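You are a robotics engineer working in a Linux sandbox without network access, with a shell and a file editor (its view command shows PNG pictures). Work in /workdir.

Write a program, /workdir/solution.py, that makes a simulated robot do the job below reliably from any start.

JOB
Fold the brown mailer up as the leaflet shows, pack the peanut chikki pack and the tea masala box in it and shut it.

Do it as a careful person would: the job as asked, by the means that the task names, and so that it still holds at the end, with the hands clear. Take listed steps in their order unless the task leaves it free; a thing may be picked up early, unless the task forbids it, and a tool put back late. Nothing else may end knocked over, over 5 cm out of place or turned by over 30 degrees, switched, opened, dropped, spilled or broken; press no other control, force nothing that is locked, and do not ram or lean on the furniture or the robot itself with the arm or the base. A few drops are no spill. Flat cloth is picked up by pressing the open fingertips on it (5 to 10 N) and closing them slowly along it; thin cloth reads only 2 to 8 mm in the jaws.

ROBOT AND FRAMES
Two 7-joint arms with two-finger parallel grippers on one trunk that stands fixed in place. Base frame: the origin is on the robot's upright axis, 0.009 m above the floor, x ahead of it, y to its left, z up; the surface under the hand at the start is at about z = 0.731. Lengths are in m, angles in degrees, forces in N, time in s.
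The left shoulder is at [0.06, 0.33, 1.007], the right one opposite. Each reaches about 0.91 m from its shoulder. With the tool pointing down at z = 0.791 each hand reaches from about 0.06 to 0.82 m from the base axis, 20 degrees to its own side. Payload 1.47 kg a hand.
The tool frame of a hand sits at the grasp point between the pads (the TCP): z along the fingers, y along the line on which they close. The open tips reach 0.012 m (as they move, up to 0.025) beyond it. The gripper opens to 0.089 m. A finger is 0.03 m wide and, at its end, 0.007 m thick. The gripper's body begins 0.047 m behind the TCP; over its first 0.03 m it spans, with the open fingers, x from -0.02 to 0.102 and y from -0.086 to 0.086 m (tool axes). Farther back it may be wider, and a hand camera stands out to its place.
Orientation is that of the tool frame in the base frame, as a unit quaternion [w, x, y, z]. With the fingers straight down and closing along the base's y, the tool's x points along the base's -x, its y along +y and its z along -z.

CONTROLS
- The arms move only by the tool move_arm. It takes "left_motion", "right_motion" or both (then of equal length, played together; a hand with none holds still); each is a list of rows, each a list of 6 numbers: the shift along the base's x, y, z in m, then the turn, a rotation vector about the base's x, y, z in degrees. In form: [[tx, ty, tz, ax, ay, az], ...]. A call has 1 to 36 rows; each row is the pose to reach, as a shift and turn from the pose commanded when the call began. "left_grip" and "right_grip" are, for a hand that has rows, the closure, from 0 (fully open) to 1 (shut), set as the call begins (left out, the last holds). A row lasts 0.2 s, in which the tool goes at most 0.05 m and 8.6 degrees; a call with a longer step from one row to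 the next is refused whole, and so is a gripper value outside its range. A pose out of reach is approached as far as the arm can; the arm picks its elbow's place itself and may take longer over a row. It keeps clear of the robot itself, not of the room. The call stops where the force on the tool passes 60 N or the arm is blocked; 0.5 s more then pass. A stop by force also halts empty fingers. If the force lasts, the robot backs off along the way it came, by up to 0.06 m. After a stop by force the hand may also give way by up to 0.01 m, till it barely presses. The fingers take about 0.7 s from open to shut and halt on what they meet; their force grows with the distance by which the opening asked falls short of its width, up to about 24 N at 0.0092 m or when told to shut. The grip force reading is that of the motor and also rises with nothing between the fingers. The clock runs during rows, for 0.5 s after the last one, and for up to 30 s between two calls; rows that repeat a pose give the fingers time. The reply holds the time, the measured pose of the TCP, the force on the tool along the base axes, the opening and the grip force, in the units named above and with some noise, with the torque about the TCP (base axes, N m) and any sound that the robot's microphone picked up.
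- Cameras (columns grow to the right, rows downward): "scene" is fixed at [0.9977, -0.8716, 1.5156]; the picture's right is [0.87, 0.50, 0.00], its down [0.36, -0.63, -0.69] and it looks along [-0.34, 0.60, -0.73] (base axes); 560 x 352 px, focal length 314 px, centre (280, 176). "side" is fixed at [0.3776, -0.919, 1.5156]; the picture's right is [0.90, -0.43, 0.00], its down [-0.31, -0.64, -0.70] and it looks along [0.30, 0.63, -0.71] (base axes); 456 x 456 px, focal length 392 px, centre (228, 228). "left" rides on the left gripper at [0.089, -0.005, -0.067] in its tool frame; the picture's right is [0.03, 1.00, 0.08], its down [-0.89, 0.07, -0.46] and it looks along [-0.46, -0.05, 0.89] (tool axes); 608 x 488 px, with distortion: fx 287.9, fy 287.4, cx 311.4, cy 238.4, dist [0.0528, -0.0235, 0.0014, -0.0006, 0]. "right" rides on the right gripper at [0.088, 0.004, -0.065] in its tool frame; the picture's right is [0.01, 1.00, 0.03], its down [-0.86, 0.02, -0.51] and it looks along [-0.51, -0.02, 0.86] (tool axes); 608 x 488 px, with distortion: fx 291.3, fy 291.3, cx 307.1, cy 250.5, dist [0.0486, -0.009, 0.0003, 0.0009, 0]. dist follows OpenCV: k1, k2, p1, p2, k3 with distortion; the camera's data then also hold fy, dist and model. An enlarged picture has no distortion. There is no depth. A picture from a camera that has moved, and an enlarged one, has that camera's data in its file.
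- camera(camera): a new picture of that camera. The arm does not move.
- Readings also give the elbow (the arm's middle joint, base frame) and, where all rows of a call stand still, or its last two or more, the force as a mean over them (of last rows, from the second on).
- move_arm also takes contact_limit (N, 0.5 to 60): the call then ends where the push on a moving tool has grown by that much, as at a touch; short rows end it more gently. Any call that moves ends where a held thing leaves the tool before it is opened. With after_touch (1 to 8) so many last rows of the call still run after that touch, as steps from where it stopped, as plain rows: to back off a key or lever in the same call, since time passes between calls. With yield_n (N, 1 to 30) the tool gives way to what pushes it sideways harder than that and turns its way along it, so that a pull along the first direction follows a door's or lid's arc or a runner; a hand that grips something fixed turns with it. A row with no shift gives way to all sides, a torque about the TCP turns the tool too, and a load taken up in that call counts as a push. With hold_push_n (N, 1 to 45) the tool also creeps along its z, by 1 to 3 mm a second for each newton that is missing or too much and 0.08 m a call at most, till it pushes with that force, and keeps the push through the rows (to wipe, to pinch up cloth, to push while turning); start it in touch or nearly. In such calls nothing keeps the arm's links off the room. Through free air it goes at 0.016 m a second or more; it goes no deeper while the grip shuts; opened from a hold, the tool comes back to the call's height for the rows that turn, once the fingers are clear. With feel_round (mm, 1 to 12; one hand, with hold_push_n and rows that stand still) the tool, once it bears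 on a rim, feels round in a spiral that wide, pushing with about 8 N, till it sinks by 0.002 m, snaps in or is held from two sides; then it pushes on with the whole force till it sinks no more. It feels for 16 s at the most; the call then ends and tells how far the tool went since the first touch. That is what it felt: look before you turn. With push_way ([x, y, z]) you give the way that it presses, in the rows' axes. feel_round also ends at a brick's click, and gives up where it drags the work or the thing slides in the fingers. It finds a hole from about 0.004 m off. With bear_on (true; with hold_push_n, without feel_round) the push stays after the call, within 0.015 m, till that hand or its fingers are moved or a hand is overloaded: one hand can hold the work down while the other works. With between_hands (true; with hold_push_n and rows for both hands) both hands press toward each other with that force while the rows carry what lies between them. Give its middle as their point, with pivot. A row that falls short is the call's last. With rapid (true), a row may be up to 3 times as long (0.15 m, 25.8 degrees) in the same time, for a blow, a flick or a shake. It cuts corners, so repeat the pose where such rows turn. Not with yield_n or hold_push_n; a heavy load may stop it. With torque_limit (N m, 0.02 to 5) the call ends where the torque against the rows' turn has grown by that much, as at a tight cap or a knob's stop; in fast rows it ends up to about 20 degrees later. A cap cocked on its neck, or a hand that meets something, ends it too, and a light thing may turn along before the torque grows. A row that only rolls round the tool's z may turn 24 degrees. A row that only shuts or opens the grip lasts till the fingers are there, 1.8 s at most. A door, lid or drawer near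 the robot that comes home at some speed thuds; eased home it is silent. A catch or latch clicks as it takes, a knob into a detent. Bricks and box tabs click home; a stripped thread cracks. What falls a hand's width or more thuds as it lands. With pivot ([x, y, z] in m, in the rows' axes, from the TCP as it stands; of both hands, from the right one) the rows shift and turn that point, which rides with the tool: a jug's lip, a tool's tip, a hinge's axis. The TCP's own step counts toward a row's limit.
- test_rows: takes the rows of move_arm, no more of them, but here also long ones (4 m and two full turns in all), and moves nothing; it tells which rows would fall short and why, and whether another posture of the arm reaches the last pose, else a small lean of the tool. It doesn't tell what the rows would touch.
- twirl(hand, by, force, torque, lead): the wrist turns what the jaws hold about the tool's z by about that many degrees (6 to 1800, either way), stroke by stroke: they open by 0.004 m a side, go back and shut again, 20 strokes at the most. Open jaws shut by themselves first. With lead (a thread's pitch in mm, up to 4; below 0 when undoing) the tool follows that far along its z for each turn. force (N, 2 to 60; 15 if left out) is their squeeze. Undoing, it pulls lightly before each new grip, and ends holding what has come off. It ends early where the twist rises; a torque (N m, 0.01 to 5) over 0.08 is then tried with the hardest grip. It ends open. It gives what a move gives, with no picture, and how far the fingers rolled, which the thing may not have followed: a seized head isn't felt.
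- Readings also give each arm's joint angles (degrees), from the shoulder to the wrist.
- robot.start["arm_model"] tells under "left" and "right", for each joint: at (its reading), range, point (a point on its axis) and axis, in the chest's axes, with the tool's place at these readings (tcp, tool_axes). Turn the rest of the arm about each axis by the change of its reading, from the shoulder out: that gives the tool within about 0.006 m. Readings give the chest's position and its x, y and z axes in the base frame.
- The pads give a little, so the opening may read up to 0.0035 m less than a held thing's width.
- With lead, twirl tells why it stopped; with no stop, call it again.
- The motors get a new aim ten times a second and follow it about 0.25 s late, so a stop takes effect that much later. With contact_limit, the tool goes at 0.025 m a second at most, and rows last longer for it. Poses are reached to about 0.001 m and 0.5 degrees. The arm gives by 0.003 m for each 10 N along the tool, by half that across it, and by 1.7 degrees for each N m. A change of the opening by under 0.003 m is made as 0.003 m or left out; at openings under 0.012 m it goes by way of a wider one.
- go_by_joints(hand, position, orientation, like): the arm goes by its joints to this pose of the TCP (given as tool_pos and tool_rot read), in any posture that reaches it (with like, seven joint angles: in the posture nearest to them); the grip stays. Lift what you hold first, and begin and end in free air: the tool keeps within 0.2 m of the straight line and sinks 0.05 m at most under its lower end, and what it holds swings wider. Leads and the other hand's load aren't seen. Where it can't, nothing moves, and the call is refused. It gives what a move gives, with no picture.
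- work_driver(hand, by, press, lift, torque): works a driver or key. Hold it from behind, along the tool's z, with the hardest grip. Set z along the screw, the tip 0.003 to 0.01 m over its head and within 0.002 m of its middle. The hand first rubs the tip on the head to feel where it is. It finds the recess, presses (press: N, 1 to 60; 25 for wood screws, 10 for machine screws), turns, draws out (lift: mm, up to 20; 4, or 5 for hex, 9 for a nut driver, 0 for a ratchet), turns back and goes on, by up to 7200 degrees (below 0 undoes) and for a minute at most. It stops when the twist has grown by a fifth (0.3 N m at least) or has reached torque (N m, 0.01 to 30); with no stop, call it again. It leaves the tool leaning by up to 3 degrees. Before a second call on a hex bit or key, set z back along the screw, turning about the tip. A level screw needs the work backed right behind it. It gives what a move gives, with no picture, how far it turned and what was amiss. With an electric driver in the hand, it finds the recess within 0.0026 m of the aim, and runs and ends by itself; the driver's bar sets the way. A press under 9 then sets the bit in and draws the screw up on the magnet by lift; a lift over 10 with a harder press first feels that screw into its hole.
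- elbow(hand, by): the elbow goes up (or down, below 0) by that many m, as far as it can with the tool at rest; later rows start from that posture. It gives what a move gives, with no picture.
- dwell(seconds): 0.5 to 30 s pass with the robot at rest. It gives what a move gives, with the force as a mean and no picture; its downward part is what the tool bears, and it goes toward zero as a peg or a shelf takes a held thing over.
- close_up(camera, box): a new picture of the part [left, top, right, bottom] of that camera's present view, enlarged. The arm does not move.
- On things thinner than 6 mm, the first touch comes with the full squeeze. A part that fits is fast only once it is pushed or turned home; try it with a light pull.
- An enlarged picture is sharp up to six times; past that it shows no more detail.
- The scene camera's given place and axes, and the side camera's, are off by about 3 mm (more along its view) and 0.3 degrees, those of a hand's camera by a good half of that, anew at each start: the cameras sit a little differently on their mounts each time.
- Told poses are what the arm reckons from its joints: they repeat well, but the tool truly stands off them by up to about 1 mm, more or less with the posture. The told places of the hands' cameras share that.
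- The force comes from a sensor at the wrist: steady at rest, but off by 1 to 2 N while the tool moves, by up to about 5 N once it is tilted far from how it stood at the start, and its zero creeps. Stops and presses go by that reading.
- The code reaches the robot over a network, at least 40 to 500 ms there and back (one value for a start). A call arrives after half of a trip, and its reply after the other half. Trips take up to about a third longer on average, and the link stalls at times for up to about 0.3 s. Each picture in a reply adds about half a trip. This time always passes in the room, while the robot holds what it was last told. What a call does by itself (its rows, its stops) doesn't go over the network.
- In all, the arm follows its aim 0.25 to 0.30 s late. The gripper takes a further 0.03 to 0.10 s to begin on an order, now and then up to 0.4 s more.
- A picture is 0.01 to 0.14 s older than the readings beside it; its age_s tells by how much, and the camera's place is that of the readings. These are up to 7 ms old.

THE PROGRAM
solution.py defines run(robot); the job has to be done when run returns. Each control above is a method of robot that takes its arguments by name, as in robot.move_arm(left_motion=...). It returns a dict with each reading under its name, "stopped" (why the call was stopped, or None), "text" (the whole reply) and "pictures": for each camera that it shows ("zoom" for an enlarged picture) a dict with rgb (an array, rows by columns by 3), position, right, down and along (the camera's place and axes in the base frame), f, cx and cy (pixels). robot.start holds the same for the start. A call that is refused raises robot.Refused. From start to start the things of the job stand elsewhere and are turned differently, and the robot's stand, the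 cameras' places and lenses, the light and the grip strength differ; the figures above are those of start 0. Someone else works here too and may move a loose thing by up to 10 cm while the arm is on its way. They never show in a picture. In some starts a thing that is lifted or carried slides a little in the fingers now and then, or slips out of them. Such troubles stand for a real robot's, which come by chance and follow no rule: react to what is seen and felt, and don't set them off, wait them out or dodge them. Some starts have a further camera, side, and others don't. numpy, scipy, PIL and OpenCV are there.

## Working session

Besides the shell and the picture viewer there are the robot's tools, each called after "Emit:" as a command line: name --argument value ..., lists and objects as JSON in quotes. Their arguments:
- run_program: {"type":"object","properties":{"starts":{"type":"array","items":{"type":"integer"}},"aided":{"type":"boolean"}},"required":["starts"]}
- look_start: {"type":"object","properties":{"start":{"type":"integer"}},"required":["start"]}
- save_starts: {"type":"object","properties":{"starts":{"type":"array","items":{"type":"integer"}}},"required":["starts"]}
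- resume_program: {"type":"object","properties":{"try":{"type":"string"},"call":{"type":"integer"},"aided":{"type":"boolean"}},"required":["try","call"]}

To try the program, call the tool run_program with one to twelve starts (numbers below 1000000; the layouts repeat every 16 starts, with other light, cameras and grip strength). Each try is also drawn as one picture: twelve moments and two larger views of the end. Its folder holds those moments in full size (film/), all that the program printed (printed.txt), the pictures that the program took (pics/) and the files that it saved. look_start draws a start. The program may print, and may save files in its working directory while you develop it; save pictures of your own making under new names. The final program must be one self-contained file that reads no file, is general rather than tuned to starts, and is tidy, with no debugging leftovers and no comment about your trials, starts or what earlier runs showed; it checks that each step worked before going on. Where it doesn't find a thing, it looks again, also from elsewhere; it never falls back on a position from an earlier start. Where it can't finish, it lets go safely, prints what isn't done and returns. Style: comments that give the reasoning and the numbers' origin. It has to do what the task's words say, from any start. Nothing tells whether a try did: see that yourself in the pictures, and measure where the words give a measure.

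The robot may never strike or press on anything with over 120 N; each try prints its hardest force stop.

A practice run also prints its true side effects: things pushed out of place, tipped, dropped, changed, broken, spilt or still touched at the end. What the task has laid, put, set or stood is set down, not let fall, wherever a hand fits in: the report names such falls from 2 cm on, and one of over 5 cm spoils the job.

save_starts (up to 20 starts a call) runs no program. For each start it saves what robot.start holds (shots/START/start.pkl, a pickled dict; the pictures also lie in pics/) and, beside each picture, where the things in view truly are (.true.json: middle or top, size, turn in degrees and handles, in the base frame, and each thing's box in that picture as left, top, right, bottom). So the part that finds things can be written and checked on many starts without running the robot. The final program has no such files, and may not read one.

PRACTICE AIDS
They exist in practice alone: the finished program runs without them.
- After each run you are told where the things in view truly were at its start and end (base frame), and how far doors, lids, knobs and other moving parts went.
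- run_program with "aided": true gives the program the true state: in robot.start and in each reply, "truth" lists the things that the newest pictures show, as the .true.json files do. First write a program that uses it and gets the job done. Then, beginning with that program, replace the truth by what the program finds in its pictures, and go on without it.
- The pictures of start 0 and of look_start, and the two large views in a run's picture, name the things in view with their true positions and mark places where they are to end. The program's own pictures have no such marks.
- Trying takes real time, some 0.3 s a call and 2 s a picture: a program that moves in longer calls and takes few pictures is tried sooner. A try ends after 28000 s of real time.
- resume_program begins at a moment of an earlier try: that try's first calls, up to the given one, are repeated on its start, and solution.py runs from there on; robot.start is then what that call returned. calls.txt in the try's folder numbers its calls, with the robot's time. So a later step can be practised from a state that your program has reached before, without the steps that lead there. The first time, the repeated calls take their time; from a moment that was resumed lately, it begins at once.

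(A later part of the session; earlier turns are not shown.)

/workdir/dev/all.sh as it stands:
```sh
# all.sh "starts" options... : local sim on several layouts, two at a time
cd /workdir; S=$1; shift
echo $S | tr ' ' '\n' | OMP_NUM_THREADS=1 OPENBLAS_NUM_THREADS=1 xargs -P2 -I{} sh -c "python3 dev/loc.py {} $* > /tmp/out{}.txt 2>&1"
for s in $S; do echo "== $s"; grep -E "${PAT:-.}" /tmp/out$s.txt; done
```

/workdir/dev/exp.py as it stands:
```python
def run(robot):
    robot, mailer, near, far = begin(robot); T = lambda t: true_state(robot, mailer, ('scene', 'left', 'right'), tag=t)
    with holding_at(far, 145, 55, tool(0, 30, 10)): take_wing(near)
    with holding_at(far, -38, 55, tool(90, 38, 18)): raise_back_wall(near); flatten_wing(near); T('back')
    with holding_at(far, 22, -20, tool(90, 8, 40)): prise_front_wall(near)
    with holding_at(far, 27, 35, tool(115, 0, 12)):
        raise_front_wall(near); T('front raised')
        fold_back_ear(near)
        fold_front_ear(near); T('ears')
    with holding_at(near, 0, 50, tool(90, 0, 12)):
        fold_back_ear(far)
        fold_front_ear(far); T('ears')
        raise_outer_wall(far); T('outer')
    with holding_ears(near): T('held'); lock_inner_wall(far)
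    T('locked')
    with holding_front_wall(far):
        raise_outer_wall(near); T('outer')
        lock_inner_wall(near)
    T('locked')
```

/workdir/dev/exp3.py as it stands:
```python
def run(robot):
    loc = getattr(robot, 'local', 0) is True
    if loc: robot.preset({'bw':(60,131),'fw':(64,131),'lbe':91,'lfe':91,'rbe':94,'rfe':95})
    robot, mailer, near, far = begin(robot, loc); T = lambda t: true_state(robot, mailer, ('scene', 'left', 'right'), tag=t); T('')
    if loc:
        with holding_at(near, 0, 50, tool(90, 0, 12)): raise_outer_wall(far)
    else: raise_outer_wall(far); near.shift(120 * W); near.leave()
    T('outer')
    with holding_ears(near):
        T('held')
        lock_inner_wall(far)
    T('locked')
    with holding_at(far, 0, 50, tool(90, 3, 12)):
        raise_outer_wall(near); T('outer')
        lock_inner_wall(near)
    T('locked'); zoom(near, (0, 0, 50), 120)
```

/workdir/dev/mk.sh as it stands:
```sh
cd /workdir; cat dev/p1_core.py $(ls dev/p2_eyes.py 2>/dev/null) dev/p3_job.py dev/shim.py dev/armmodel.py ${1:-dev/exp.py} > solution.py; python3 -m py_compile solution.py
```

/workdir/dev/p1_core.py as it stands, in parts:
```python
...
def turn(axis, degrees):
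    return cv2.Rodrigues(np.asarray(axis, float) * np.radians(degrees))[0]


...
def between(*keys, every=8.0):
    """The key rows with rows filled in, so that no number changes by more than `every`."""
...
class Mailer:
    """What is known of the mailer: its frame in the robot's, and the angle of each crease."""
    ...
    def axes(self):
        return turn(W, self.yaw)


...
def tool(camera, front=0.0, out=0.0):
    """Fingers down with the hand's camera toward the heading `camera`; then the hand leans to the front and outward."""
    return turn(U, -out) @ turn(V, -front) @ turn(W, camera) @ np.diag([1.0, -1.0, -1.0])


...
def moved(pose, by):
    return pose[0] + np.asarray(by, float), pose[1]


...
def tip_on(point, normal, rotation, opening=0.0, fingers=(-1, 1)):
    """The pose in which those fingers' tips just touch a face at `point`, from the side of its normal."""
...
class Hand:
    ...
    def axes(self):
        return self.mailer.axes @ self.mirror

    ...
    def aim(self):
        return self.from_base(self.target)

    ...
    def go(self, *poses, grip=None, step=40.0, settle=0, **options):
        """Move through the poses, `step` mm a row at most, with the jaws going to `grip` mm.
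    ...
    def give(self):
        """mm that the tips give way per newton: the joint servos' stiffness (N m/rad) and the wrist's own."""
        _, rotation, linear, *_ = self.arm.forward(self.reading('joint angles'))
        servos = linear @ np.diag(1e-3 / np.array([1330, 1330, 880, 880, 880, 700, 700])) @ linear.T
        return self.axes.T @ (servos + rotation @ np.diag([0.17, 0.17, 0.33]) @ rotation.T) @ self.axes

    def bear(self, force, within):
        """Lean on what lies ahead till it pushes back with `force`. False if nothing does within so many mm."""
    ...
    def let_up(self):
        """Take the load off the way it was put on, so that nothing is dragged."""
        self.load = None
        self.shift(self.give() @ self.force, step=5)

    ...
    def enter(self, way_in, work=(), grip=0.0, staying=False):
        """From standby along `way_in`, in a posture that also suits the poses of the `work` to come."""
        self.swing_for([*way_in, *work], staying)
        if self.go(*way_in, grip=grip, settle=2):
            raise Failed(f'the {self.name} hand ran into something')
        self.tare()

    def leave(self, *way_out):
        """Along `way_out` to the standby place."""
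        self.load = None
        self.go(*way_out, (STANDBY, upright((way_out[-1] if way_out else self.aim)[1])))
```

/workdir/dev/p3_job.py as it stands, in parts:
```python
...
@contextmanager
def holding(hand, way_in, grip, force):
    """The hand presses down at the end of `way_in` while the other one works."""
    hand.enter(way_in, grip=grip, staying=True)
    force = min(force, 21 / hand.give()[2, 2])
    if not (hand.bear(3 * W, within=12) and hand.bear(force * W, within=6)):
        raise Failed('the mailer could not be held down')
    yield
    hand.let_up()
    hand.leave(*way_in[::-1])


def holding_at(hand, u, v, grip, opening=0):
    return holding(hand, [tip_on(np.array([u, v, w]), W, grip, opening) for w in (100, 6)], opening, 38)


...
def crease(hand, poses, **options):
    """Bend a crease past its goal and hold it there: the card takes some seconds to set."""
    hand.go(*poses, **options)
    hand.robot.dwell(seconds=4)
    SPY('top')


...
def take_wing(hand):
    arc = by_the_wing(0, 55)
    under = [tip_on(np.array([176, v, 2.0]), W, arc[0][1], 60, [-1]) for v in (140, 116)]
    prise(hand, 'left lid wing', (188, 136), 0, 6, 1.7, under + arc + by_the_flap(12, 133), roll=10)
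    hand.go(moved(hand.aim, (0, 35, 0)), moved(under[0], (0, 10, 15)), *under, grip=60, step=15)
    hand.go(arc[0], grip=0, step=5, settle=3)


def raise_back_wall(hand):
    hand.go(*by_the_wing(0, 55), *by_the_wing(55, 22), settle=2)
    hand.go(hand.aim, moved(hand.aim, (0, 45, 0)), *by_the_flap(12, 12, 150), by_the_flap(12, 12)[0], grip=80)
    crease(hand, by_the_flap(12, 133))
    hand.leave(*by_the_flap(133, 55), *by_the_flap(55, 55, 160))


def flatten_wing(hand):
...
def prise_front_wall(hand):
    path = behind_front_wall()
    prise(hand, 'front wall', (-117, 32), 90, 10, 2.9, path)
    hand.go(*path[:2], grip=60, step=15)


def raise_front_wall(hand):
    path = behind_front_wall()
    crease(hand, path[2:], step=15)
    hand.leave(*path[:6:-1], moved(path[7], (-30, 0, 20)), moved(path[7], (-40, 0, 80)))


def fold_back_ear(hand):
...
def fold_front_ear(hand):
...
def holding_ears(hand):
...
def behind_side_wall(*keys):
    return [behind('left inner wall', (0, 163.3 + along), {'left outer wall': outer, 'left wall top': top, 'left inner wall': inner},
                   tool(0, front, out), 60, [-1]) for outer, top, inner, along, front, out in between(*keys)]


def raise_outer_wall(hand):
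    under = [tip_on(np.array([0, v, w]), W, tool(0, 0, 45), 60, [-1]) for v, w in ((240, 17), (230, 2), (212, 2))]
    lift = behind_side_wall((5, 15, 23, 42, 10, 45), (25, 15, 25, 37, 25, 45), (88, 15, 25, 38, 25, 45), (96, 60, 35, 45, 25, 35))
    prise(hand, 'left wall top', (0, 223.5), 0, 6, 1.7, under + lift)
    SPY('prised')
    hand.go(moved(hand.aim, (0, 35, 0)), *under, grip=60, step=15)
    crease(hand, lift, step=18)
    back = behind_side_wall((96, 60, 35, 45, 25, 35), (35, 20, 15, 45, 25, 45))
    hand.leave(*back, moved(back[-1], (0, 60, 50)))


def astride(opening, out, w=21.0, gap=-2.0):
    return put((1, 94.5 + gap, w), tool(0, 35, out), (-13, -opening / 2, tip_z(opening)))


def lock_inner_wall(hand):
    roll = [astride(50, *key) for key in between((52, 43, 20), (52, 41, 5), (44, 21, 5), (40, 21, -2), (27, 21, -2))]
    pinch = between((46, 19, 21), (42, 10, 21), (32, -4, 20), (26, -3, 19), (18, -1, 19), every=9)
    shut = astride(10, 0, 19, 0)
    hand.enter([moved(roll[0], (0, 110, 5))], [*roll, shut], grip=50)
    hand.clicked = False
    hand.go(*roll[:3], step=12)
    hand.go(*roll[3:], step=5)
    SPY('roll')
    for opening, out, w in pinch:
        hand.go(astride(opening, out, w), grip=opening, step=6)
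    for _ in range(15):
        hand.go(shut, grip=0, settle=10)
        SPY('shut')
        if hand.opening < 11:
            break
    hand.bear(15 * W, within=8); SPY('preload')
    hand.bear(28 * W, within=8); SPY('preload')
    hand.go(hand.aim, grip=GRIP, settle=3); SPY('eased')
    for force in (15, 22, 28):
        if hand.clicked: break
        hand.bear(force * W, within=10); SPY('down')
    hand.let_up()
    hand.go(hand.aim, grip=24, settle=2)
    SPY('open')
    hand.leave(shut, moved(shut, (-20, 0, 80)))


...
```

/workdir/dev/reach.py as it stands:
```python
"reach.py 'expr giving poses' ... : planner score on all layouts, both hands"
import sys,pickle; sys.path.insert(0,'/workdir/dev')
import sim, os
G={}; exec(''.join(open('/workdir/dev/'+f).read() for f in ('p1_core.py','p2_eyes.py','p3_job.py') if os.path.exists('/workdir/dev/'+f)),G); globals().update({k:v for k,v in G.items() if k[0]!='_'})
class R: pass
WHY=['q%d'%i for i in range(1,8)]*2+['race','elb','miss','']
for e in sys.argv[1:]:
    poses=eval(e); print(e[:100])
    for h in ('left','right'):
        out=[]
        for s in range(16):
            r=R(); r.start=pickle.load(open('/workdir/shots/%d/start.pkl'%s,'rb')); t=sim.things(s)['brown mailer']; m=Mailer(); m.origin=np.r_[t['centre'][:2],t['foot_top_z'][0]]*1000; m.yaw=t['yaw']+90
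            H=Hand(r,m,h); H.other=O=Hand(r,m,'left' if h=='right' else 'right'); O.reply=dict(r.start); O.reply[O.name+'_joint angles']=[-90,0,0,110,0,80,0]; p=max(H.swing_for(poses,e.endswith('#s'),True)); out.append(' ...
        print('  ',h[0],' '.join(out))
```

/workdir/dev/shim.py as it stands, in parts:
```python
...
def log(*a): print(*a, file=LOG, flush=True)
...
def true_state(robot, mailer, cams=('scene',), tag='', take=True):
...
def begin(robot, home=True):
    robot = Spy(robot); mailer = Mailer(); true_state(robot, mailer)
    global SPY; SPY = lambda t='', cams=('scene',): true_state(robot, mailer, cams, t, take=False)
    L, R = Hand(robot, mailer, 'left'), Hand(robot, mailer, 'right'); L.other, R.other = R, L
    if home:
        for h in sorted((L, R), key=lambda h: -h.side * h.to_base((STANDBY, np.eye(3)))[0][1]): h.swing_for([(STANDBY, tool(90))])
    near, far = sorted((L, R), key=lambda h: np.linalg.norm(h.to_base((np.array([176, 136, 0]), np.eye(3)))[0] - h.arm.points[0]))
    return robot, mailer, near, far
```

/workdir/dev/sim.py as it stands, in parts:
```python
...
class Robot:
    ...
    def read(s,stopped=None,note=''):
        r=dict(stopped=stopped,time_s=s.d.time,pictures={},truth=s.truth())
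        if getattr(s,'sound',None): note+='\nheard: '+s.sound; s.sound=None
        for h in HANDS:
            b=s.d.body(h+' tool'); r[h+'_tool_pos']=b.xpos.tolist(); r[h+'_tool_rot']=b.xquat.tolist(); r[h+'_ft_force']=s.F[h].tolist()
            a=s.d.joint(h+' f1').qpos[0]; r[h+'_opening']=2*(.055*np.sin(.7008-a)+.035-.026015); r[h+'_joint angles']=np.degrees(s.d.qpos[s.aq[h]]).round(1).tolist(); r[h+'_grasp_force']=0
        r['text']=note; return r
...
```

```bash
cd /workdir && python3 - <<'E'
s=open('/workdir/dev/p3_job.py').read()
a=s.index('def lock_inner_wall')
s=s[:a]+'''def lock_inner_wall(hand):
    roll = [astride(50, *key) for key in between((52, 43, 20), (52, 41, 5), (44, 21, 5), (40, 21, -2), (27, 21, -2))]
    pinch = between((46, 19, 21), (42, 10, 21), (32, -4, 18), (26, -3, 13), (21, -2, 12), every=9)
    shut = astride(10, 0, 16, 0)
    hand.enter([moved(roll[0], (0, 110, 5))], [*roll, shut], grip=50)
    hand.clicked = False
    hand.go(*roll[:3], step=12)
    hand.go(*roll[3:], step=5)
    SPY('roll')
    for opening, out, w in pinch:
        hand.go(astride(opening, out, w), grip=opening, step=6)
    for _ in range(15):
        hand.go(shut, grip=0, settle=15)
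        SPY('shut')
        if hand.opening < 11:
            break
    hand.bear(15 * W, within=8) and hand.bear(26 * W, within=8); SPY('preload')
    hand.go(hand.aim, grip=10, settle=3)
    hand.go(hand.aim, settle=3); SPY('eased')
    if not hand.clicked:
        hand.bear(28 * W, within=12); SPY('down')
    hand.let_up()
    hand.go(hand.aim, grip=24, settle=2)
    SPY('open')
    hand.leave(shut, moved(shut, (-20, 0, 80)))
'''
open('/workdir/dev/p3_job.py','w').write(s)
s=open('/workdir/dev/exp.py').read()
s=s.replace("with holding_front_wall(far):","with holding_at(far, 0, 50, tool(90, 3, 12)):")
open('/workdir/dev/exp.py','w').write(s)
s=open('/workdir/dev/shim.py').read()
s=s.replace("mailer = Mailer(); true_state(robot, mailer)","mailer = Mailer(); true_state(robot, mailer, [c for c in ('scene', 'side', 'left', 'right') if c != 'side' or c in robot.start['pictures']])")
open('/workdir/dev/shim.py','w').write(s)
E
sh dev/mk.sh; time PAT='reach|stopped|Failed|Error|(wrist|fore|upper|body|cam|stalk|xbox|knuckle)-[a-z ]*:([3-9]|[0-9][0-9])' sh dev/all.sh "0 1 2 3 4 5 6 7 8 9 10 11 12 13 14 15" away=1 | sed 's/F \[[^]]*\]//; s/\[-1[23][0-9.]* *2[56][0-9.]* *2[23][0-9.]* *\]//' | cut -c1-190; for s in $(seq 0 15); do grep "TRUTH locked" /tmp/out$s.txt | tail -1 | grep -oE "[lr]wt=[0-9]*" | paste -sd' ' ; done | paste -sd'|'
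```

```text
== 0
#196  lock_inner_wall<run r [-3.3 88.  39. ]  o10 ['heard: click, click'] R.pad-row:17 R.body-rwt:20 R.pad-riw:15
#197  lock_inner_wall<run r [-3.4 88.  39. ]  o10  R.pad-row:2 R.body-rwt:19
#202  leave<lock_inner_wall r   o24 ['right hand out of reach row 9 by 3 q [  -7.   17.   15.   97.  175.  -67. -173.]'] R.body-rwt:1 L.body-lfe:2
#250  lock_inner_wall<run l [-1.9 89.8 39.1]  o10 ['heard: click, click'] L.pad-low:18 L.body-lwt:21 L.pad-liw:16
#251  lock_inner_wall<run l [-1.9 89.8 39.1]  o10  L.pad-low:1 L.body-lwt:20 L.pad-liw:1
#256  leave<lock_inner_wall l   o24 ['left hand out of reach row 9 by 7 q [   5.   16.   14.   98.  175.  -66. -159.]'] L.body-lwt:1
== 1
#60 swing_for enter<prise r   o50 ['poor reach 10 [ 70. -39. -45. 140. -28.  72. 153.]']
#196  lock_inner_wall<run l [-3.4 88.  38.9]  o10 ['heard: click, click'] L.pad-low:17 L.body-lwt:22 L.pad-liw:14
#197  lock_inner_wall<run l [-3.4 88.  38.9]  o10  L.pad-low:1 L.body-lwt:20 L.pad-liw:1
#234 swing_for enter<lock_inner_wall r   o60 ['poor reach 11 [-62. -58.  57. 137.  46.  86.  10.]']
#251  lock_inner_wall<run r [-2.5 89.4 39.1]  o11 ['heard: click, click'] R.pad-row:28 R.pad-riw:23 R.body-rwt:16
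#252  lock_inner_wall<run r [-2.5 89.4 39. ]  o11  R.pad-row:1 R.body-rwt:15 R.pad-riw:3
== 2
#24 swing_for enter<holding r   o0 ['poor reach 1 [-38. -29.  59. 128.  26.  70. 108.]']
#59 swing_for enter<prise l   o50 ['poor reach 11 [ 29. -19. -33. 131. -12.  66.  88.]']
#176 swing_for enter<lock_inner_wall r   o31 ['poor reach 11 [-51. -44.  65. 126.  40.  79.  20.]']
#192  lock_inner_wall<run r [-3.6 89.5 39.4]  o11 ['heard: click, click'] R.pad-row:15 R.body-rwt:21 R.pad-riw:16
#193  lock_inner_wall<run r [-3.6 89.5 39.4]  o11  R.pad-row:1 R.body-rwt:19 R.pad-riw:1
#246  lock_inner_wall<run l [-2.8 89.8 39.4]  o11 ['heard: click, click'] L.pad-low:17 L.body-lwt:18 L.pad-liw:16
#247  lock_inner_wall<run l [-2.8 89.8 39.4]  o11  L.pad-low:1 L.body-lwt:18 L.pad-liw:2
#252  leave<lock_inner_wall l   o24 ['left hand out of reach row 8 by 4 q [ -44.   19.   49.  100.  164.  -62. -175.]']
== 3
#59 swing_for enter<prise l   o50 ['poor reach 10 [ 50. -26. -30. 137. -14.  66. 135.]']
#194  lock_inner_wall<run r [-3.4 88.1 39.5]  o10 ['heard: click, click'] R.pad-row:18 R.body-rwt:22 R.pad-riw:14
#195  lock_inner_wall<run r [-3.4 88.1 39.5]  o10  R.pad-row:1 R.body-rwt:20 R.pad-riw:1
#232 swing_for enter<lock_inner_wall l   o60 ['poor reach 12 [  3. -22.  10. 137.   4.  65.  43.]']
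#240  lock_inner_wall<run l [-1.1 77.7 48.1]  o34  L.pad-low:10 L.pad-liw:2 L.fore-right fore:3
#250  lock_inner_wall<run l [-2.1 89.7 39.1]  o10 ['heard: click, click'] L.pad-low:17 L.body-lwt:21 L.pad-liw:17
#251  lock_inner_wall<run l [-2.1 89.7 39.1]  o11  L.body-lwt:20 L.pad-liw:3
#256  leave<lock_inner_wall l [-119.8  276.5  231.3]  o24 ['left hand out of reach row 9 by 30 q [  11.    8.    4.  106.  175.  -66. -150.]'] L.body-lwt:1
== 4
#59 swing_for enter<prise r   o50 ['poor reach 10 [ 65. -38. -48. 140. -29.  70. 144.]']
#195  lock_inner_wall<run l [-3.4 88.1 39.5]  o10 ['heard: click, click'] L.pad-low:13 L.body-lwt:22 L.pad-liw:15
#196  lock_inner_wall<run l [-3.4 88.1 39.4]  o10  L.pad-low:2 L.body-lwt:20 L.pad-liw:0
#232 swing_for enter<lock_inner_wall r   o60 ['poor reach 11 [ -5. -23.  11. 140.   5.  63.  37.]']
#249  lock_inner_wall<run r [-2.8 89.5 39.3]  o10 ['heard: click, click'] R.pad-row:15 R.body-rwt:17 R.pad-riw:17
#250  lock_inner_wall<run r [-2.9 89.5 39.2]  o10  R.pad-row:1 R.body-rwt:17 R.pad-riw:2
#255  leave<lock_inner_wall r [-120.4  279.3  231.6]  o24 ['right hand out of reach row 9 by 34 q [   6.    7.    1.  110.  175.  -64. -156.]'] R.body-rwt:0
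== 5
#52  leave<holding l [-84.9 258.  220.2]  o0 ['left hand out of reach row 9 by 71 q [ -2.  69.  85.  21. 103. -95. -88.]'] L.pad-base:0 L.finger-base:1
#58 swing_for enter<prise r   o50 ['poor reach 10 [ 76. -34. -46. 136. -25.  71. 159.]']
#193  lock_inner_wall<run l [-2.9 87.7 39.1]  o10 ['heard: click, click'] L.pad-low:19 L.body-lwt:24 L.pad-liw:11
#194  lock_inner_wall<run l [-3.  87.7 39.1]  o10  L.pad-low:0 L.body-lwt:24 L.pad-liw:1
#248  lock_inner_wall<run r [-2.8 89.4 39.1]  o11 ['heard: click, click'] R.pad-row:14 R.body-rwt:17 R.pad-riw:14
#249  lock_inner_wall<run r [-2.8 89.5 39. ]  o11  R.body-rwt:17 R.pad-riw:3
== 6
#115 swing_for enter<fold_front_ear r   o0 ['poor reach 10 [-67. -33.  69. 126.  32.  70. -10.]']
#194  lock_inner_wall<run r [-3.6 89.  39. ]  o10 ['heard: click, click'] R.pad-row:17 R.body-rwt:21 R.pad-riw:17
#195  lock_inner_wall<run r [-3.6 89.  39. ]  o10  R.pad-row:1 R.body-rwt:19 R.pad-riw:0
#247  lock_inner_wall<run l [-1.9 89.6 39.3]  o11 ['heard: click, click'] L.pad-low:17 L.pad-liw:16 L.body-lwt:15
#248  lock_inner_wall<run l [-2.  89.6 39.3]  o11  L.pad-low:2 L.body-lwt:15 L.pad-liw:2
#253  leave<lock_inner_wall l   o24 ['left hand out of reach row 9 by 5 q [  -4.   16.   14.   98.  175.  -66. -166.]']
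== 7
#60 swing_for enter<prise r   o50 ['poor reach 11 [-25. -43.  39. 144.  27.  74. 121.]']
#125 swing_for enter<prise l   o-0 ['poor reach -33 [  4.  20.   8.  90.  -3.  70. -19.]']
#134  raise_outer_wall<run l [-15.8 198.3  40.5]  o60 ['left hand out of reach row 11 by 17 q [ -4.  82.  41.  29.   1.  90. -21.]'] L.finger-liw:13 L.pad-liw:1
#195  lock_inner_wall<run l [-3.1 87.  39. ]  o10 ['heard: click, click'] L.pad-low:18 L.body-lwt:22 L.pad-liw:16
#196  lock_inner_wall<run l [-3.2 87.  38.9]  o10  L.pad-low:2 L.body-lwt:20
#226  crease<raise_outer_wall r [ -8.   19.2 102.1]  o60 ['right hand out of reach row 12 by 4 q [   7.    9.   16.  125.  175.    4. -112.]'] R.pad-riw:5 R.finger-riw:3 L.xbox-right f-1 fin
#233 swing_for enter<lock_inner_wall r   o60 ['poor reach 7 [ 23. -32.  -3. 145.  -2.  67.  70.]']
#251  lock_inner_wall<run r [-2.8 89.3 38.6]  o11 ['heard: click, click'] R.pad-row:14 R.body-rwt:19 R.pad-riw:19
#252  lock_inner_wall<run r [-2.8 89.4 38.6]  o11  R.body-rwt:19 R.pad-riw:4
== 8
#194  lock_inner_wall<run r [-3.6 87.6 39.1]  o10 ['heard: click, click'] R.pad-row:17 R.body-rwt:22 R.pad-riw:14
#195  lock_inner_wall<run r [-3.7 87.6 39.1]  o10  R.pad-row:1 R.body-rwt:20 R.pad-riw:1
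#232 swing_for enter<lock_inner_wall l   o60 ['poor reach 6 [-58. -48.  64. 131.  42.  79.  15.]']
#249  lock_inner_wall<run l [-2.2 89.5 39.2]  o11 ['heard: click, click'] L.pad-low:28 L.pad-liw:23 L.body-lwt:18
#250  lock_inner_wall<run l [-2.3 89.5 39.1]  o11  L.body-lwt:18 L.pad-liw:3
== 9
#59 swing_for enter<prise r   o50 ['poor reach 10 [ 66. -40. -48. 137. -30.  74. 131.]']
#194  lock_inner_wall<run l [-3.3 88.9 39.2]  o10 ['heard: click, click'] L.pad-low:17 L.body-lwt:20 L.pad-liw:16
#195  lock_inner_wall<run l [-3.4 89.  39.2]  o10  L.pad-low:2 L.body-lwt:19 L.pad-liw:0
#247  lock_inner_wall<run r [-2.9 89.7 39.5]  o11 ['heard: click, click'] R.pad-row:13 R.pad-riw:17 R.body-rwt:21
#248  lock_inner_wall<run r [-3.  89.7 39.4]  o11  R.pad-row:2 R.body-rwt:15 R.pad-riw:2
#253  leave<lock_inner_wall r [-125.5  277.7  231.2]  o24 ['right hand out of reach row 9 by 29 q [  -0.    7.    7.  107.  175.  -66. -168.]'] R.body-rwt:1
== 10
#178 swing_for enter<lock_inner_wall r   o32 ['poor reach 11 [ 47. -13. -32. 128.  -7.  63.  38.]']
#195  lock_inner_wall<run r [-3.2 89.2 38.7]  o10 ['heard: click, click'] L.body-lfe:1 R.pad-row:17 R.body-rwt:19 R.pad-riw:16
#196  lock_inner_wall<run r [-3.3 89.2 38.7]  o10  L.body-lfe:1 R.pad-row:1 R.body-rwt:18 R.pad-riw:1
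#248  lock_inner_wall<run l [-2.1 89.9 38.8]  o10 ['heard: click, click'] L.pad-low:28 L.pad-liw:27 L.body-lwt:20
#249  lock_inner_wall<run l [-2.2 90.  38.8]  o10  L.pad-low:1 L.body-lwt:19 L.pad-liw:1
== 11
#57 swing_for enter<prise r   o50 ['poor reach 10 [ 73. -36. -48. 138. -28.  70. 146.]']
#186  lock_inner_wall<run l [-3.4 87.5 42.6]  o9  L.pad-low:39 L.pad-liw:25 L.body-lwt:24
#190  bear l [-3.6 87.7 40.1]  o10 ['heard: click, click'] L.pad-low:26 L.body-lwt:15 L.pad-liw:23
#192  lock_inner_wall<run l [-4.  87.3 39.3]  o10  L.pad-low:17 L.body-lwt:23 L.pad-liw:16
#193  lock_inner_wall<run l [-4.  87.3 39.2]  o10  L.pad-low:2 L.body-lwt:23
#230 swing_for enter<lock_inner_wall r   o60 ['poor reach 10 [  3. -22.  11. 139.   5.  63.  41.]']
#247  lock_inner_wall<run r [-2.7 89.7 39.2]  o10 ['heard: click, click'] R.pad-row:16 R.body-rwt:17 R.pad-riw:16
#248  lock_inner_wall<run r [-2.8 89.7 39.2]  o10  R.pad-row:1 R.body-rwt:17 R.pad-riw:2
#253  leave<lock_inner_wall r [-119.7  277.7  231.5]  o24 ['right hand out of reach row 9 by 32 q [  13.    7.    3.  108.  175.  -65. -152.]'] R.body-rwt:2
== 12
#186  lock_inner_wall<run r [-3.1 75.2 43.2]  o33  R.pad-row:9 R.pad-riw:3 R.body-rwt:8
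#188  lock_inner_wall<run r [-2.8 80.  40.1]  o23  R.pad-row:14 R.body-rwt:8 R.pad-riw:9
#189  lock_inner_wall<run r [-3.4 87.6 42.7]  o9  R.pad-row:50 R.body-rwt:27 R.pad-riw:36
#193  bear r [-3.6 87.9 40.2]  o10 ['heard: click, click'] R.pad-row:26 R.body-rwt:14 R.pad-riw:23
#195  lock_inner_wall<run r [-4.1 87.9 39.2]  o10  R.pad-row:16 R.body-rwt:23 R.pad-riw:16
#196  lock_inner_wall<run r [-4.1 87.9 39.2]  o10  R.body-rwt:23 R.pad-riw:0
#249  lock_inner_wall<run l [-2.  90.1 39.1]  o10 ['heard: click, click'] L.pad-low:17 L.pad-liw:17 L.body-lwt:17
#250  lock_inner_wall<run l [-2.1 90.1 39.1]  o10  L.body-lwt:16 L.pad-liw:1
#255  leave<lock_inner_wall l   o24 ['left hand out of reach row 9 by 14 q [   7.   13.   12.  101.  175.  -66. -151.]'] L.body-lwt:0
== 13
#63 swing_for enter<prise l   o50 ['poor reach 10 [ 88. -27. -51. 133. -23.  67. 156.]']
#198  lock_inner_wall<run r [-3.4 87.6 39.3]  o10 ['heard: click, click'] R.pad-row:19 R.body-rwt:21 R.pad-riw:11
#199  lock_inner_wall<run r [-3.4 87.6 39.2]  o10  R.pad-row:2 R.body-rwt:20 R.pad-riw:0
#236 swing_for enter<lock_inner_wall l   o60 ['poor reach 8 [-52. -49.  64. 130.  43.  80.  25.]']
#252  lock_inner_wall<run l [-2.2 89.  39.2]  o10 ['heard: click, click'] L.pad-low:33 L.pad-liw:21 L.body-lwt:20
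#253  lock_inner_wall<run l [-2.3 89.  39.2]  o10  L.pad-low:0 L.body-lwt:17 L.pad-liw:2
== 14
#196  lock_inner_wall<run r [-3.5 88.8 39.1]  o10 ['heard: click, click'] R.pad-row:17 R.body-rwt:21 R.pad-riw:16
#197  lock_inner_wall<run r [-3.6 88.8 39.1]  o10  R.pad-row:1 R.body-rwt:19 R.pad-riw:1
#250  lock_inner_wall<run l [-2.1 89.9 39.1]  o10 ['heard: click, click'] L.pad-low:17 L.body-lwt:21 L.pad-liw:17
#251  lock_inner_wall<run l [-2.1 89.9 39.1]  o10  L.pad-low:1 L.body-lwt:19 L.pad-liw:1
#256  leave<lock_inner_wall l   o24 ['left hand out of reach row 9 by 6 q [  -3.   15.   15.   98.  175.  -68. -167.]'] L.body-lwt:0
== 15
    raise Failed(f'the {self.name} hand ran into something')
solution.Failed: the right hand ran into something
#39 swing_for enter<flatten_wing r   o80 ['poor reach 10 [118. -40. -59. 131. -35.  76.  63.]']
#47  leave<flatten_wing r   o50 ['right hand out of reach row 12 by 11 q [ 100.   23.  -70.  102. -157.  -71.  175.]']
#58 swing_for enter<prise r   o50 ['poor reach -8 [-25. -39.  58. 131.  34.  75. 148.]'] L.fore-right f-1 finger:80
#60  enter<prise r [-87.4  45.6 102.5]  o75 [' stopped force']
lwt=81 rwt=81|lwt=85 rwt=84|lwt=81 rwt=80|lwt=80 rwt=80|lwt=80 rwt=81|lwt=82 rwt=82|lwt=83 rwt=82|lwt=84 rwt=84|lwt=82 rwt=84|lwt=81 rwt=81|lwt=85 rwt=85|lwt=80 rwt=81|lwt=83 rwt=80|lwt=82 rwt=82|lwt=82 rwt=81|
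real	4m51.832s
user	9m19.581s
sys	0m1.078s
```

```bash
cd /workdir && sed -i "s/print('  ',h\[0\],' '.join(out))/print('  ',h[0],' '.join(o for o in out if '(' in o))/" dev/reach.py && H() { echo "[tip_on(np.array([$1,$2,w]),W,tool($3)) for w in (100,6)]#s"; }; python3 dev/reach.py "$(H 22 -20 90,8,40)" "$(H 27 35 115,0,12)" "$(H 0 50 90,0,12)" "$(H 0 50 75,3,12)" "$(H -38 55 90,38,18)" "behind_front_wall()" "[tip_on(np.array([0, v, w]), W, tool(0, 15, 45), 60, [-1]) for v, w in ((240, 17), (230, 2), (212, 2))]"
```

```text
[tip_on(np.array([22,-20,w]),W,tool(90,8,40)) for w in (100,6)]#s
   l 
   r 15:11(-70 q1)
[tip_on(np.array([27,35,w]),W,tool(115,0,12)) for w in (100,6)]#s
   l 13:14(0 q7)
   r 5:14(0 q7) 7:12(70 elb) 15:8(-70 q1)
[tip_on(np.array([0,50,w]),W,tool(90,0,12)) for w in (100,6)]#s
   l 
   r 15:3(-70 q1)
[tip_on(np.array([0,50,w]),W,tool(75,3,12)) for w in (100,6)]#s
   l 
   r 
[tip_on(np.array([-38,55,w]),W,tool(90,38,18)) for w in (100,6)]#s
   l 0:6(-70 elb) 2:10(-70 q7) 3:10(35 elb) 6:11(-70 q7) 8:5(70 elb) 12:7(35 elb) 13:-4(-70 q7) 14:1(35 race)
   r 1:6(35 elb) 2:1(70 elb) 5:-0(-35 q7) 7:4(-70 q7) 9:4(35 race) 11:8(35 elb) 15:6(0 q7)
behind_front_wall()
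   l 
   r 15:10(70 q7)
[tip_on(np.array([0, v, w]), W, tool(0, 15, 45), 60, [-1]) for v, w in ((240, 17), (230, 2), (212, 2
   l 15:-33(0 miss)
   r 7:13(-70 q4) 15:11(35 q4)
```

```bash
cd /workdir && python3 - <<'E'
s=open('/workdir/dev/p3_job.py').read()
s=s.replace("""def holding_at(hand, u, v, grip, opening=0):
    return holding(hand, [tip_on(np.array([u, v, w]), W, grip, opening) for w in (100, 6)], opening, 38)
""","")
s=s.replace('''def holding(hand, way_in, grip, force):
    """The hand presses down at the end of `way_in` while the other one works."""
    hand.enter(way_in, grip=grip, staying=True)
    force = min(force, 21 / hand.give()[2, 2])
''','''def holding(hand, spot, camera, front, out):
    """The hand presses the blank down at `spot` while the other one works."""
    grip = tool(min(camera, 120 - hand.side * hand.mailer.yaw), front, out)
    way_in = [tip_on(np.array([*spot, w]), W, grip) for w in (100, 6)]
    hand.enter(way_in, staying=True)
    force = min(38, 21 / hand.give()[2, 2])
''')
s=s.replace("W, tool(0, 0, 45), 60, [-1]) for v, w in ((240, 17)","W, tool(0, 27, 42), 60, [-1]) for v, w in ((240, 17)").replace("(5, 15, 23, 42, 10, 45)","(5, 15, 23, 42, 27, 42)")
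open('/workdir/dev/p3_job.py','w').write(s)
E
cat > dev/exp.py <<'E'
def run(robot):
    robot, mailer, near, far = begin(robot); T = lambda t: true_state(robot, mailer, ('scene', 'left', 'right'), tag=t)
    with holding(far, (145, 55), 0, 30, 10): take_wing(near)
    with holding(far, (-38, 55), 90, 38, 18): raise_back_wall(near); flatten_wing(near); T('back')
    with holding(near, (22, -20), 90, 8, 40): prise_front_wall(far)
    with holding(near, (27, 35), 115, 0, 12):
        raise_front_wall(far); T('front raised')
        fold_back_ear(far)
        fold_front_ear(far); T('ears')
    with holding(far, (0, 50), 90, 0, 12):
        fold_back_ear(near)
        fold_front_ear(near); T('ears')
        raise_outer_wall(near); T('outer')
    with holding_ears(far): T('held'); lock_inner_wall(near)
    T('locked')
    with holding(near, (0, 50), 90, 3, 12):
        raise_outer_wall(far); T('outer')
        lock_inner_wall(far)
    T('locked')
E
cat > dev/sum.py <<'E'
"sum.py starts... : problems in the local runs"
import sys,re
for s in sys.argv[1:]:
    out=[]; last=''
    for l in open('/tmp/out%s.txt'%s):
        if 'TRUTH' in l: last=re.sub(r' [lr](be|fe|ow|iw)=\S+','',l.strip()[6:]); continue
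        if not l.startswith('#'):
            if re.search('Error|Failed|^!',l): out.append(l.strip()[:90])
            continue
        w=l.split(); name=w[0]+' '+(w[2] if w[1]=='swing_for' else w[1]).replace('<run','')
        p=re.findall(r'poor reach -?\d+|out of reach row \d+ by \d+|stopped \w+',l)
        p=[x for x in p if not (x.startswith('poor') and int(x.split()[-1])>=6) and not (x.startswith('out') and 'leave' in name and int(x.split()[-1])<40)]
        p+=[m[0] for m in re.findall(r'([LR]\.(wrist|fore|upper|body|cam|stalk|xbox|knuckle)-[a-z0-9 -]*:(\d+))',l) if int(m[2])>=3 and not re.search(r'body-[lr](wt|fe)',m[0])]
        if p: out.append(name+' '+','.join(p))
    print(s,last); [print('     ',o) for o in out[:6]]
E
sed -i 's/^for s in \$S.*/python3 dev\/sum.py $S/' dev/all.sh; sh dev/mk.sh; sh dev/all.sh "15 7 2 13 5 3" away=1
```

```text
15 locked #263 bw=65 fw=73 lwt=31 rlw=5 rwt=39 | [601.2  49.8 749. ] -45.9
      #84 enter<fold_back_ear poor reach -27
      #85 enter<fold_back_ear out of reach row 10 by 21
      #86 crease<fold_back_ear out of reach row 4 by 8
      #107 enter<fold_back_ear poor reach 4
      #135 raise_outer_wall out of reach row 11 by 28,stopped force
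      #136 crease<raise_outer_wall out of reach row 0 by 3,L.xbox-right f-1 finger:14
7 locked #265 bw=63 fw=73 lwt=33 rlw=5 rwt=32 | [596.  -65.5 745. ] -38.1
      #87 enter<fold_back_ear poor reach -62
      #88 enter<fold_back_ear out of reach row 10 by 3
      #90 crease<fold_back_ear out of reach row 5 by 62,stopped force
      #94 leave<fold_back_ear out of reach row 0 by 646,stopped force
      #95 enter<fold_front_ear L.knuckle-llw:13
      #139 crease<raise_outer_wall L.xbox-right f-1 finger:15
2 locked #258 bw=82 fw=82 llw=3 lwt=84 rwt=84 | [560.  117.9 750. ] -2.4
      #24 enter<holding poor reach 1
      #135 crease<raise_outer_wall R.xbox-left f1 finger:17
      #138 leave<raise_outer_wall R.xbox-left f1 finger:3
      #224 crease<raise_outer_wall L.xbox-right f-1 finger:17
      #227 leave<raise_outer_wall L.xbox-right f-1 finger:4
13 locked #262 bw=82 fw=82 llw=5 lwt=80 rwt=80 | [594.4 -72.7 737. ] 19.1
      #139 crease<raise_outer_wall R.xbox-left f1 finger:14
      #142 leave<raise_outer_wall R.xbox-left f1 finger:4
      #228 crease<raise_outer_wall L.xbox-right f-1 finger:16
      #231 leave<raise_outer_wall L.xbox-right f-1 finger:4
5 locked #259 bw=82 fw=82 lwt=82 rlw=5 rwt=80 | [618.6 -14.8 750. ] -26.5
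      #52 leave<holding out of reach row 9 by 71
      #133 crease<raise_outer_wall L.xbox-right f-1 finger:17
      #136 leave<raise_outer_wall L.xbox-right f-1 finger:6
      #224 crease<raise_outer_wall R.xbox-left f1 finger:11
      #227 leave<raise_outer_wall R.xbox-left f1 finger:5
3 locked #260 bw=82 fw=82 llw=4 lwt=79 rwt=81 | [601.2  18.  745. ] 18.3
      #135 crease<raise_outer_wall R.xbox-left f1 finger:11
      #138 leave<raise_outer_wall R.xbox-left f1 finger:6
      #226 crease<raise_outer_wall L.xbox-right f-1 finger:13
      #229 leave<raise_outer_wall L.xbox-right f-1 finger:4
```

```bash
cd /workdir && python3 - <<'E'
s=open('/workdir/dev/p3_job.py').read()
s=s.replace("tool(0, front, out), 60, [-1]) for outer, top","tool(0, front, out), 40, [-1]) for outer, top").replace("crease(hand, lift, step=18)","crease(hand, lift, grip=40, step=18)")
open('/workdir/dev/p3_job.py','w').write(s)
E
cat > dev/exp.py <<'E'
def run(robot):
    robot, mailer, near, far = begin(robot); T = lambda t: true_state(robot, mailer, ('scene', 'left', 'right'), tag=t)
    with holding(far, (145, 55), 0, 30, 10): take_wing(near)
    with holding(far, (-38, 55), 90, 38, 18): raise_back_wall(near); flatten_wing(near); T('back')
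    with holding(near, (22, -20), 90, 8, 40): prise_front_wall(far)
    with holding(near, (27, 35), 115, 0, 12): raise_front_wall(far); T('front raised')
    with holding(far, (0, 50), 90, 3, 12):
        fold_back_ear(near)
        fold_front_ear(near); T('ears')
    with holding(near, (0, 50), 90, 3, 12):
        fold_back_ear(far)
        fold_front_ear(far); T('ears')
        raise_outer_wall(far); T('outer')
    with holding_ears(near): T('held'); lock_inner_wall(far)
    T('locked')
    with holding(far, (0, 50), 90, 3, 12):
        raise_outer_wall(near); T('outer')
        lock_inner_wall(near)
    T('locked')
E
sh dev/mk.sh; sh dev/all.sh "15 7" away=1; grep -h "out of reach" /tmp/out15.txt /tmp/out7.txt | cut -c1-200
```

```text
15 pressed #174 bw=60 fw=88 lwt=32 rlw=4 | [597.2  43.1 749. ] -44.6
      raise Failed(f'the {self.name} hand ran into something')
      solution.Failed: the right hand ran into something
      #92 enter<fold_back_ear poor reach 4
      #115 enter<fold_back_ear poor reach -42
      #116 enter<fold_back_ear out of reach row 10 by 35
      #117 crease<fold_back_ear out of reach row 8 by 7
7 locked #270 bw=82 fw=82 lwt=85 rlw=5 rwt=84 | [601.8 -65.7 745. ] -35.0
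      #118 enter<fold_back_ear poor reach -22
      #119 enter<fold_back_ear out of reach row 10 by 19
      #120 crease<fold_back_ear out of reach row 4 by 7
      #234 crease<raise_outer_wall out of reach row 12 by 6
      #241 enter<lock_inner_wall poor reach 5
      #250 lock_inner_wall stopped force
#47  leave<flatten_wing r [-130.  260.  230.] F [0. 0. 0.] o50 ['right hand out of reach row 12 by 11 q [ 100.   23.  -70.  102. -157.  -71.  175.]']
#97  leave<fold_back_ear r [-130.   259.9  230. ] F [0. 0. 0.] o-0 ['right hand out of reach row 15 by 4 q [-74.   4. 102. 143. -45.  15. 175.]'] R.finger-rbe:2 R.pad-rbe:1
#116  enter<fold_back_ear l [ 62.9 154.4  31.7] F [-1.3  2.   3.4] o-0 ['left hand out of reach row 10 by 35 q [ 2. 85. 34. 19.  0. 80. 24.]'] L.finger-lbe:8
#117  crease<fold_back_ear l [42.7 58.3 53.1] F [ 1.3 -2.  -3.4] o0 ['left hand out of reach row 8 by 7 q [-1. 79. 35. 31.  1. 77. 24.]'] L.finger-lbe:11
#143  leave<raise_outer_wall l [-130.  260.  230.] F [0. 0. 0.] o40 ['left hand out of reach row 10 by 11 q [-11.  77.  36.  18.  14.  97. -32.]'] R.body-rfe:2
#119  enter<fold_back_ear l [ 73.7 164.   30.6] F [0. 0. 0.] o0 ['left hand out of reach row 10 by 19 q [ 6. 82. 35. 29.  1. 66. 36.]']
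#120  crease<fold_back_ear l [41.8 62.  56.8] F [-0.8  1.1  0.8] o-0 ['left hand out of reach row 4 by 7 q [10. 87. 35. 17.  0. 72. 36.]'] L.finger-lbe:7
#234  crease<raise_outer_wall r [-9.9 27.7 97.5] F [0.1 0.4 1.7] o40 ['right hand out of reach row 12 by 6 q [  49.    9.  -25.  128.  175.    6. -104.]'] R.pad-riw:3 R.finger-riw:3
#237  leave<raise_outer_wall r [-114.7  268.4  230. ] F [0. 0. 0.] o40 ['right hand out of reach row 17 by 27 q [  50.   -2.  -26.  118.  175.  -64. -110.]'] R.finger-riw:2
```

```bash
cd /workdir && python3 - <<'E'
s=open('/workdir/dev/p3_job.py').read()
s=s.replace("def raise_back_wall(hand):",'''def square_up(hand):
    """Draw the blank round by its wing, to where both arms reach it alike. It stays well within 30 degrees and 5 cm of its place."""
    mailer = hand.mailer
    twist, shift = -np.clip(mailer.yaw, -19, 19), np.array([570, 0, mailer.origin[2]]) - mailer.origin
    shift *= min(1, 18 / np.linalg.norm(shift))
    hand.go(*[(hand.axes.T @ shift * part + turn(W, hand.side * twist * part) @ hand.aim[0], turn(W, hand.side * twist * part) @ hand.aim[1])
              for part in np.linspace(0, 1, 12)])
    mailer.origin, mailer.yaw = mailer.origin + shift, mailer.yaw + twist


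def raise_back_wall(hand):''')
s=s.replace("    grip = tool(min(camera, 120 - hand.side * hand.mailer.yaw), front, out)\n","").replace("def holding(hand, spot, camera, front, out):","def holding(hand, spot, grip):")
open('/workdir/dev/p3_job.py','w').write(s)
E
cat > dev/exp.py <<'E'
def run(robot):
    robot, mailer, near, far = begin(robot); T = lambda t: true_state(robot, mailer, ('scene', 'left', 'right'), tag=t)
    with holding(far, (145, 55), tool(0, 30, 10)): take_wing(near)
    square_up(near); log('!expected', mailer.origin, mailer.yaw); T('squared')
    with holding(far, (-38, 55), tool(90, 38, 18)): raise_back_wall(near); flatten_wing(near); T('back')
    with holding(far, (22, -20), tool(90, 8, 40)): prise_front_wall(near)
    with holding(far, (27, 35), tool(115, 0, 12)):
        raise_front_wall(near); T('front raised')
        fold_back_ear(near)
        fold_front_ear(near); T('ears')
    with holding(near, (0, 50), tool(90, 3, 12)):
        fold_back_ear(far)
        fold_front_ear(far); T('ears')
        raise_outer_wall(far); T('outer')
    with holding_ears(near): T('held'); lock_inner_wall(far)
    T('locked')
    with holding(far, (0, 50), tool(90, 3, 12)):
        raise_outer_wall(near); T('outer')
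        lock_inner_wall(near)
    T('locked')
E
sh dev/mk.sh; sh dev/all.sh "15 7 2 13" away=1
```

```text
15 locked #266 bw=82 fw=82 lwt=84 rlw=5 rwt=83 | [588.7  28.2 749. ] -21.1
      !expected [586.7  32.  749. ] -23.000000000851053
7 locked #264 bw=82 fw=82 lwt=80 rlw=11 rwt=81 | [596.7 -46.3 745. ] -9.3
      !expected [587.8 -48.1 745. ] -15.000000001134552
      #41 crease<raise_back_wall L.body-lf:3
      #120 enter<fold_front_ear poor reach 3
2 locked #264 bw=82 fw=82 llw=4 lwt=83 rwt=83 | [563.2 101.4 750. ] -2.0
      !expected [559.  101.1 750. ] 0.0
      #28 enter<holding poor reach 5
13 locked #261 bw=82 fw=82 llw=4 lwt=82 rwt=81 | [586.9 -56.  737. ] -1.4
      !expected [584.5 -56.6 737. ] 0.0
```

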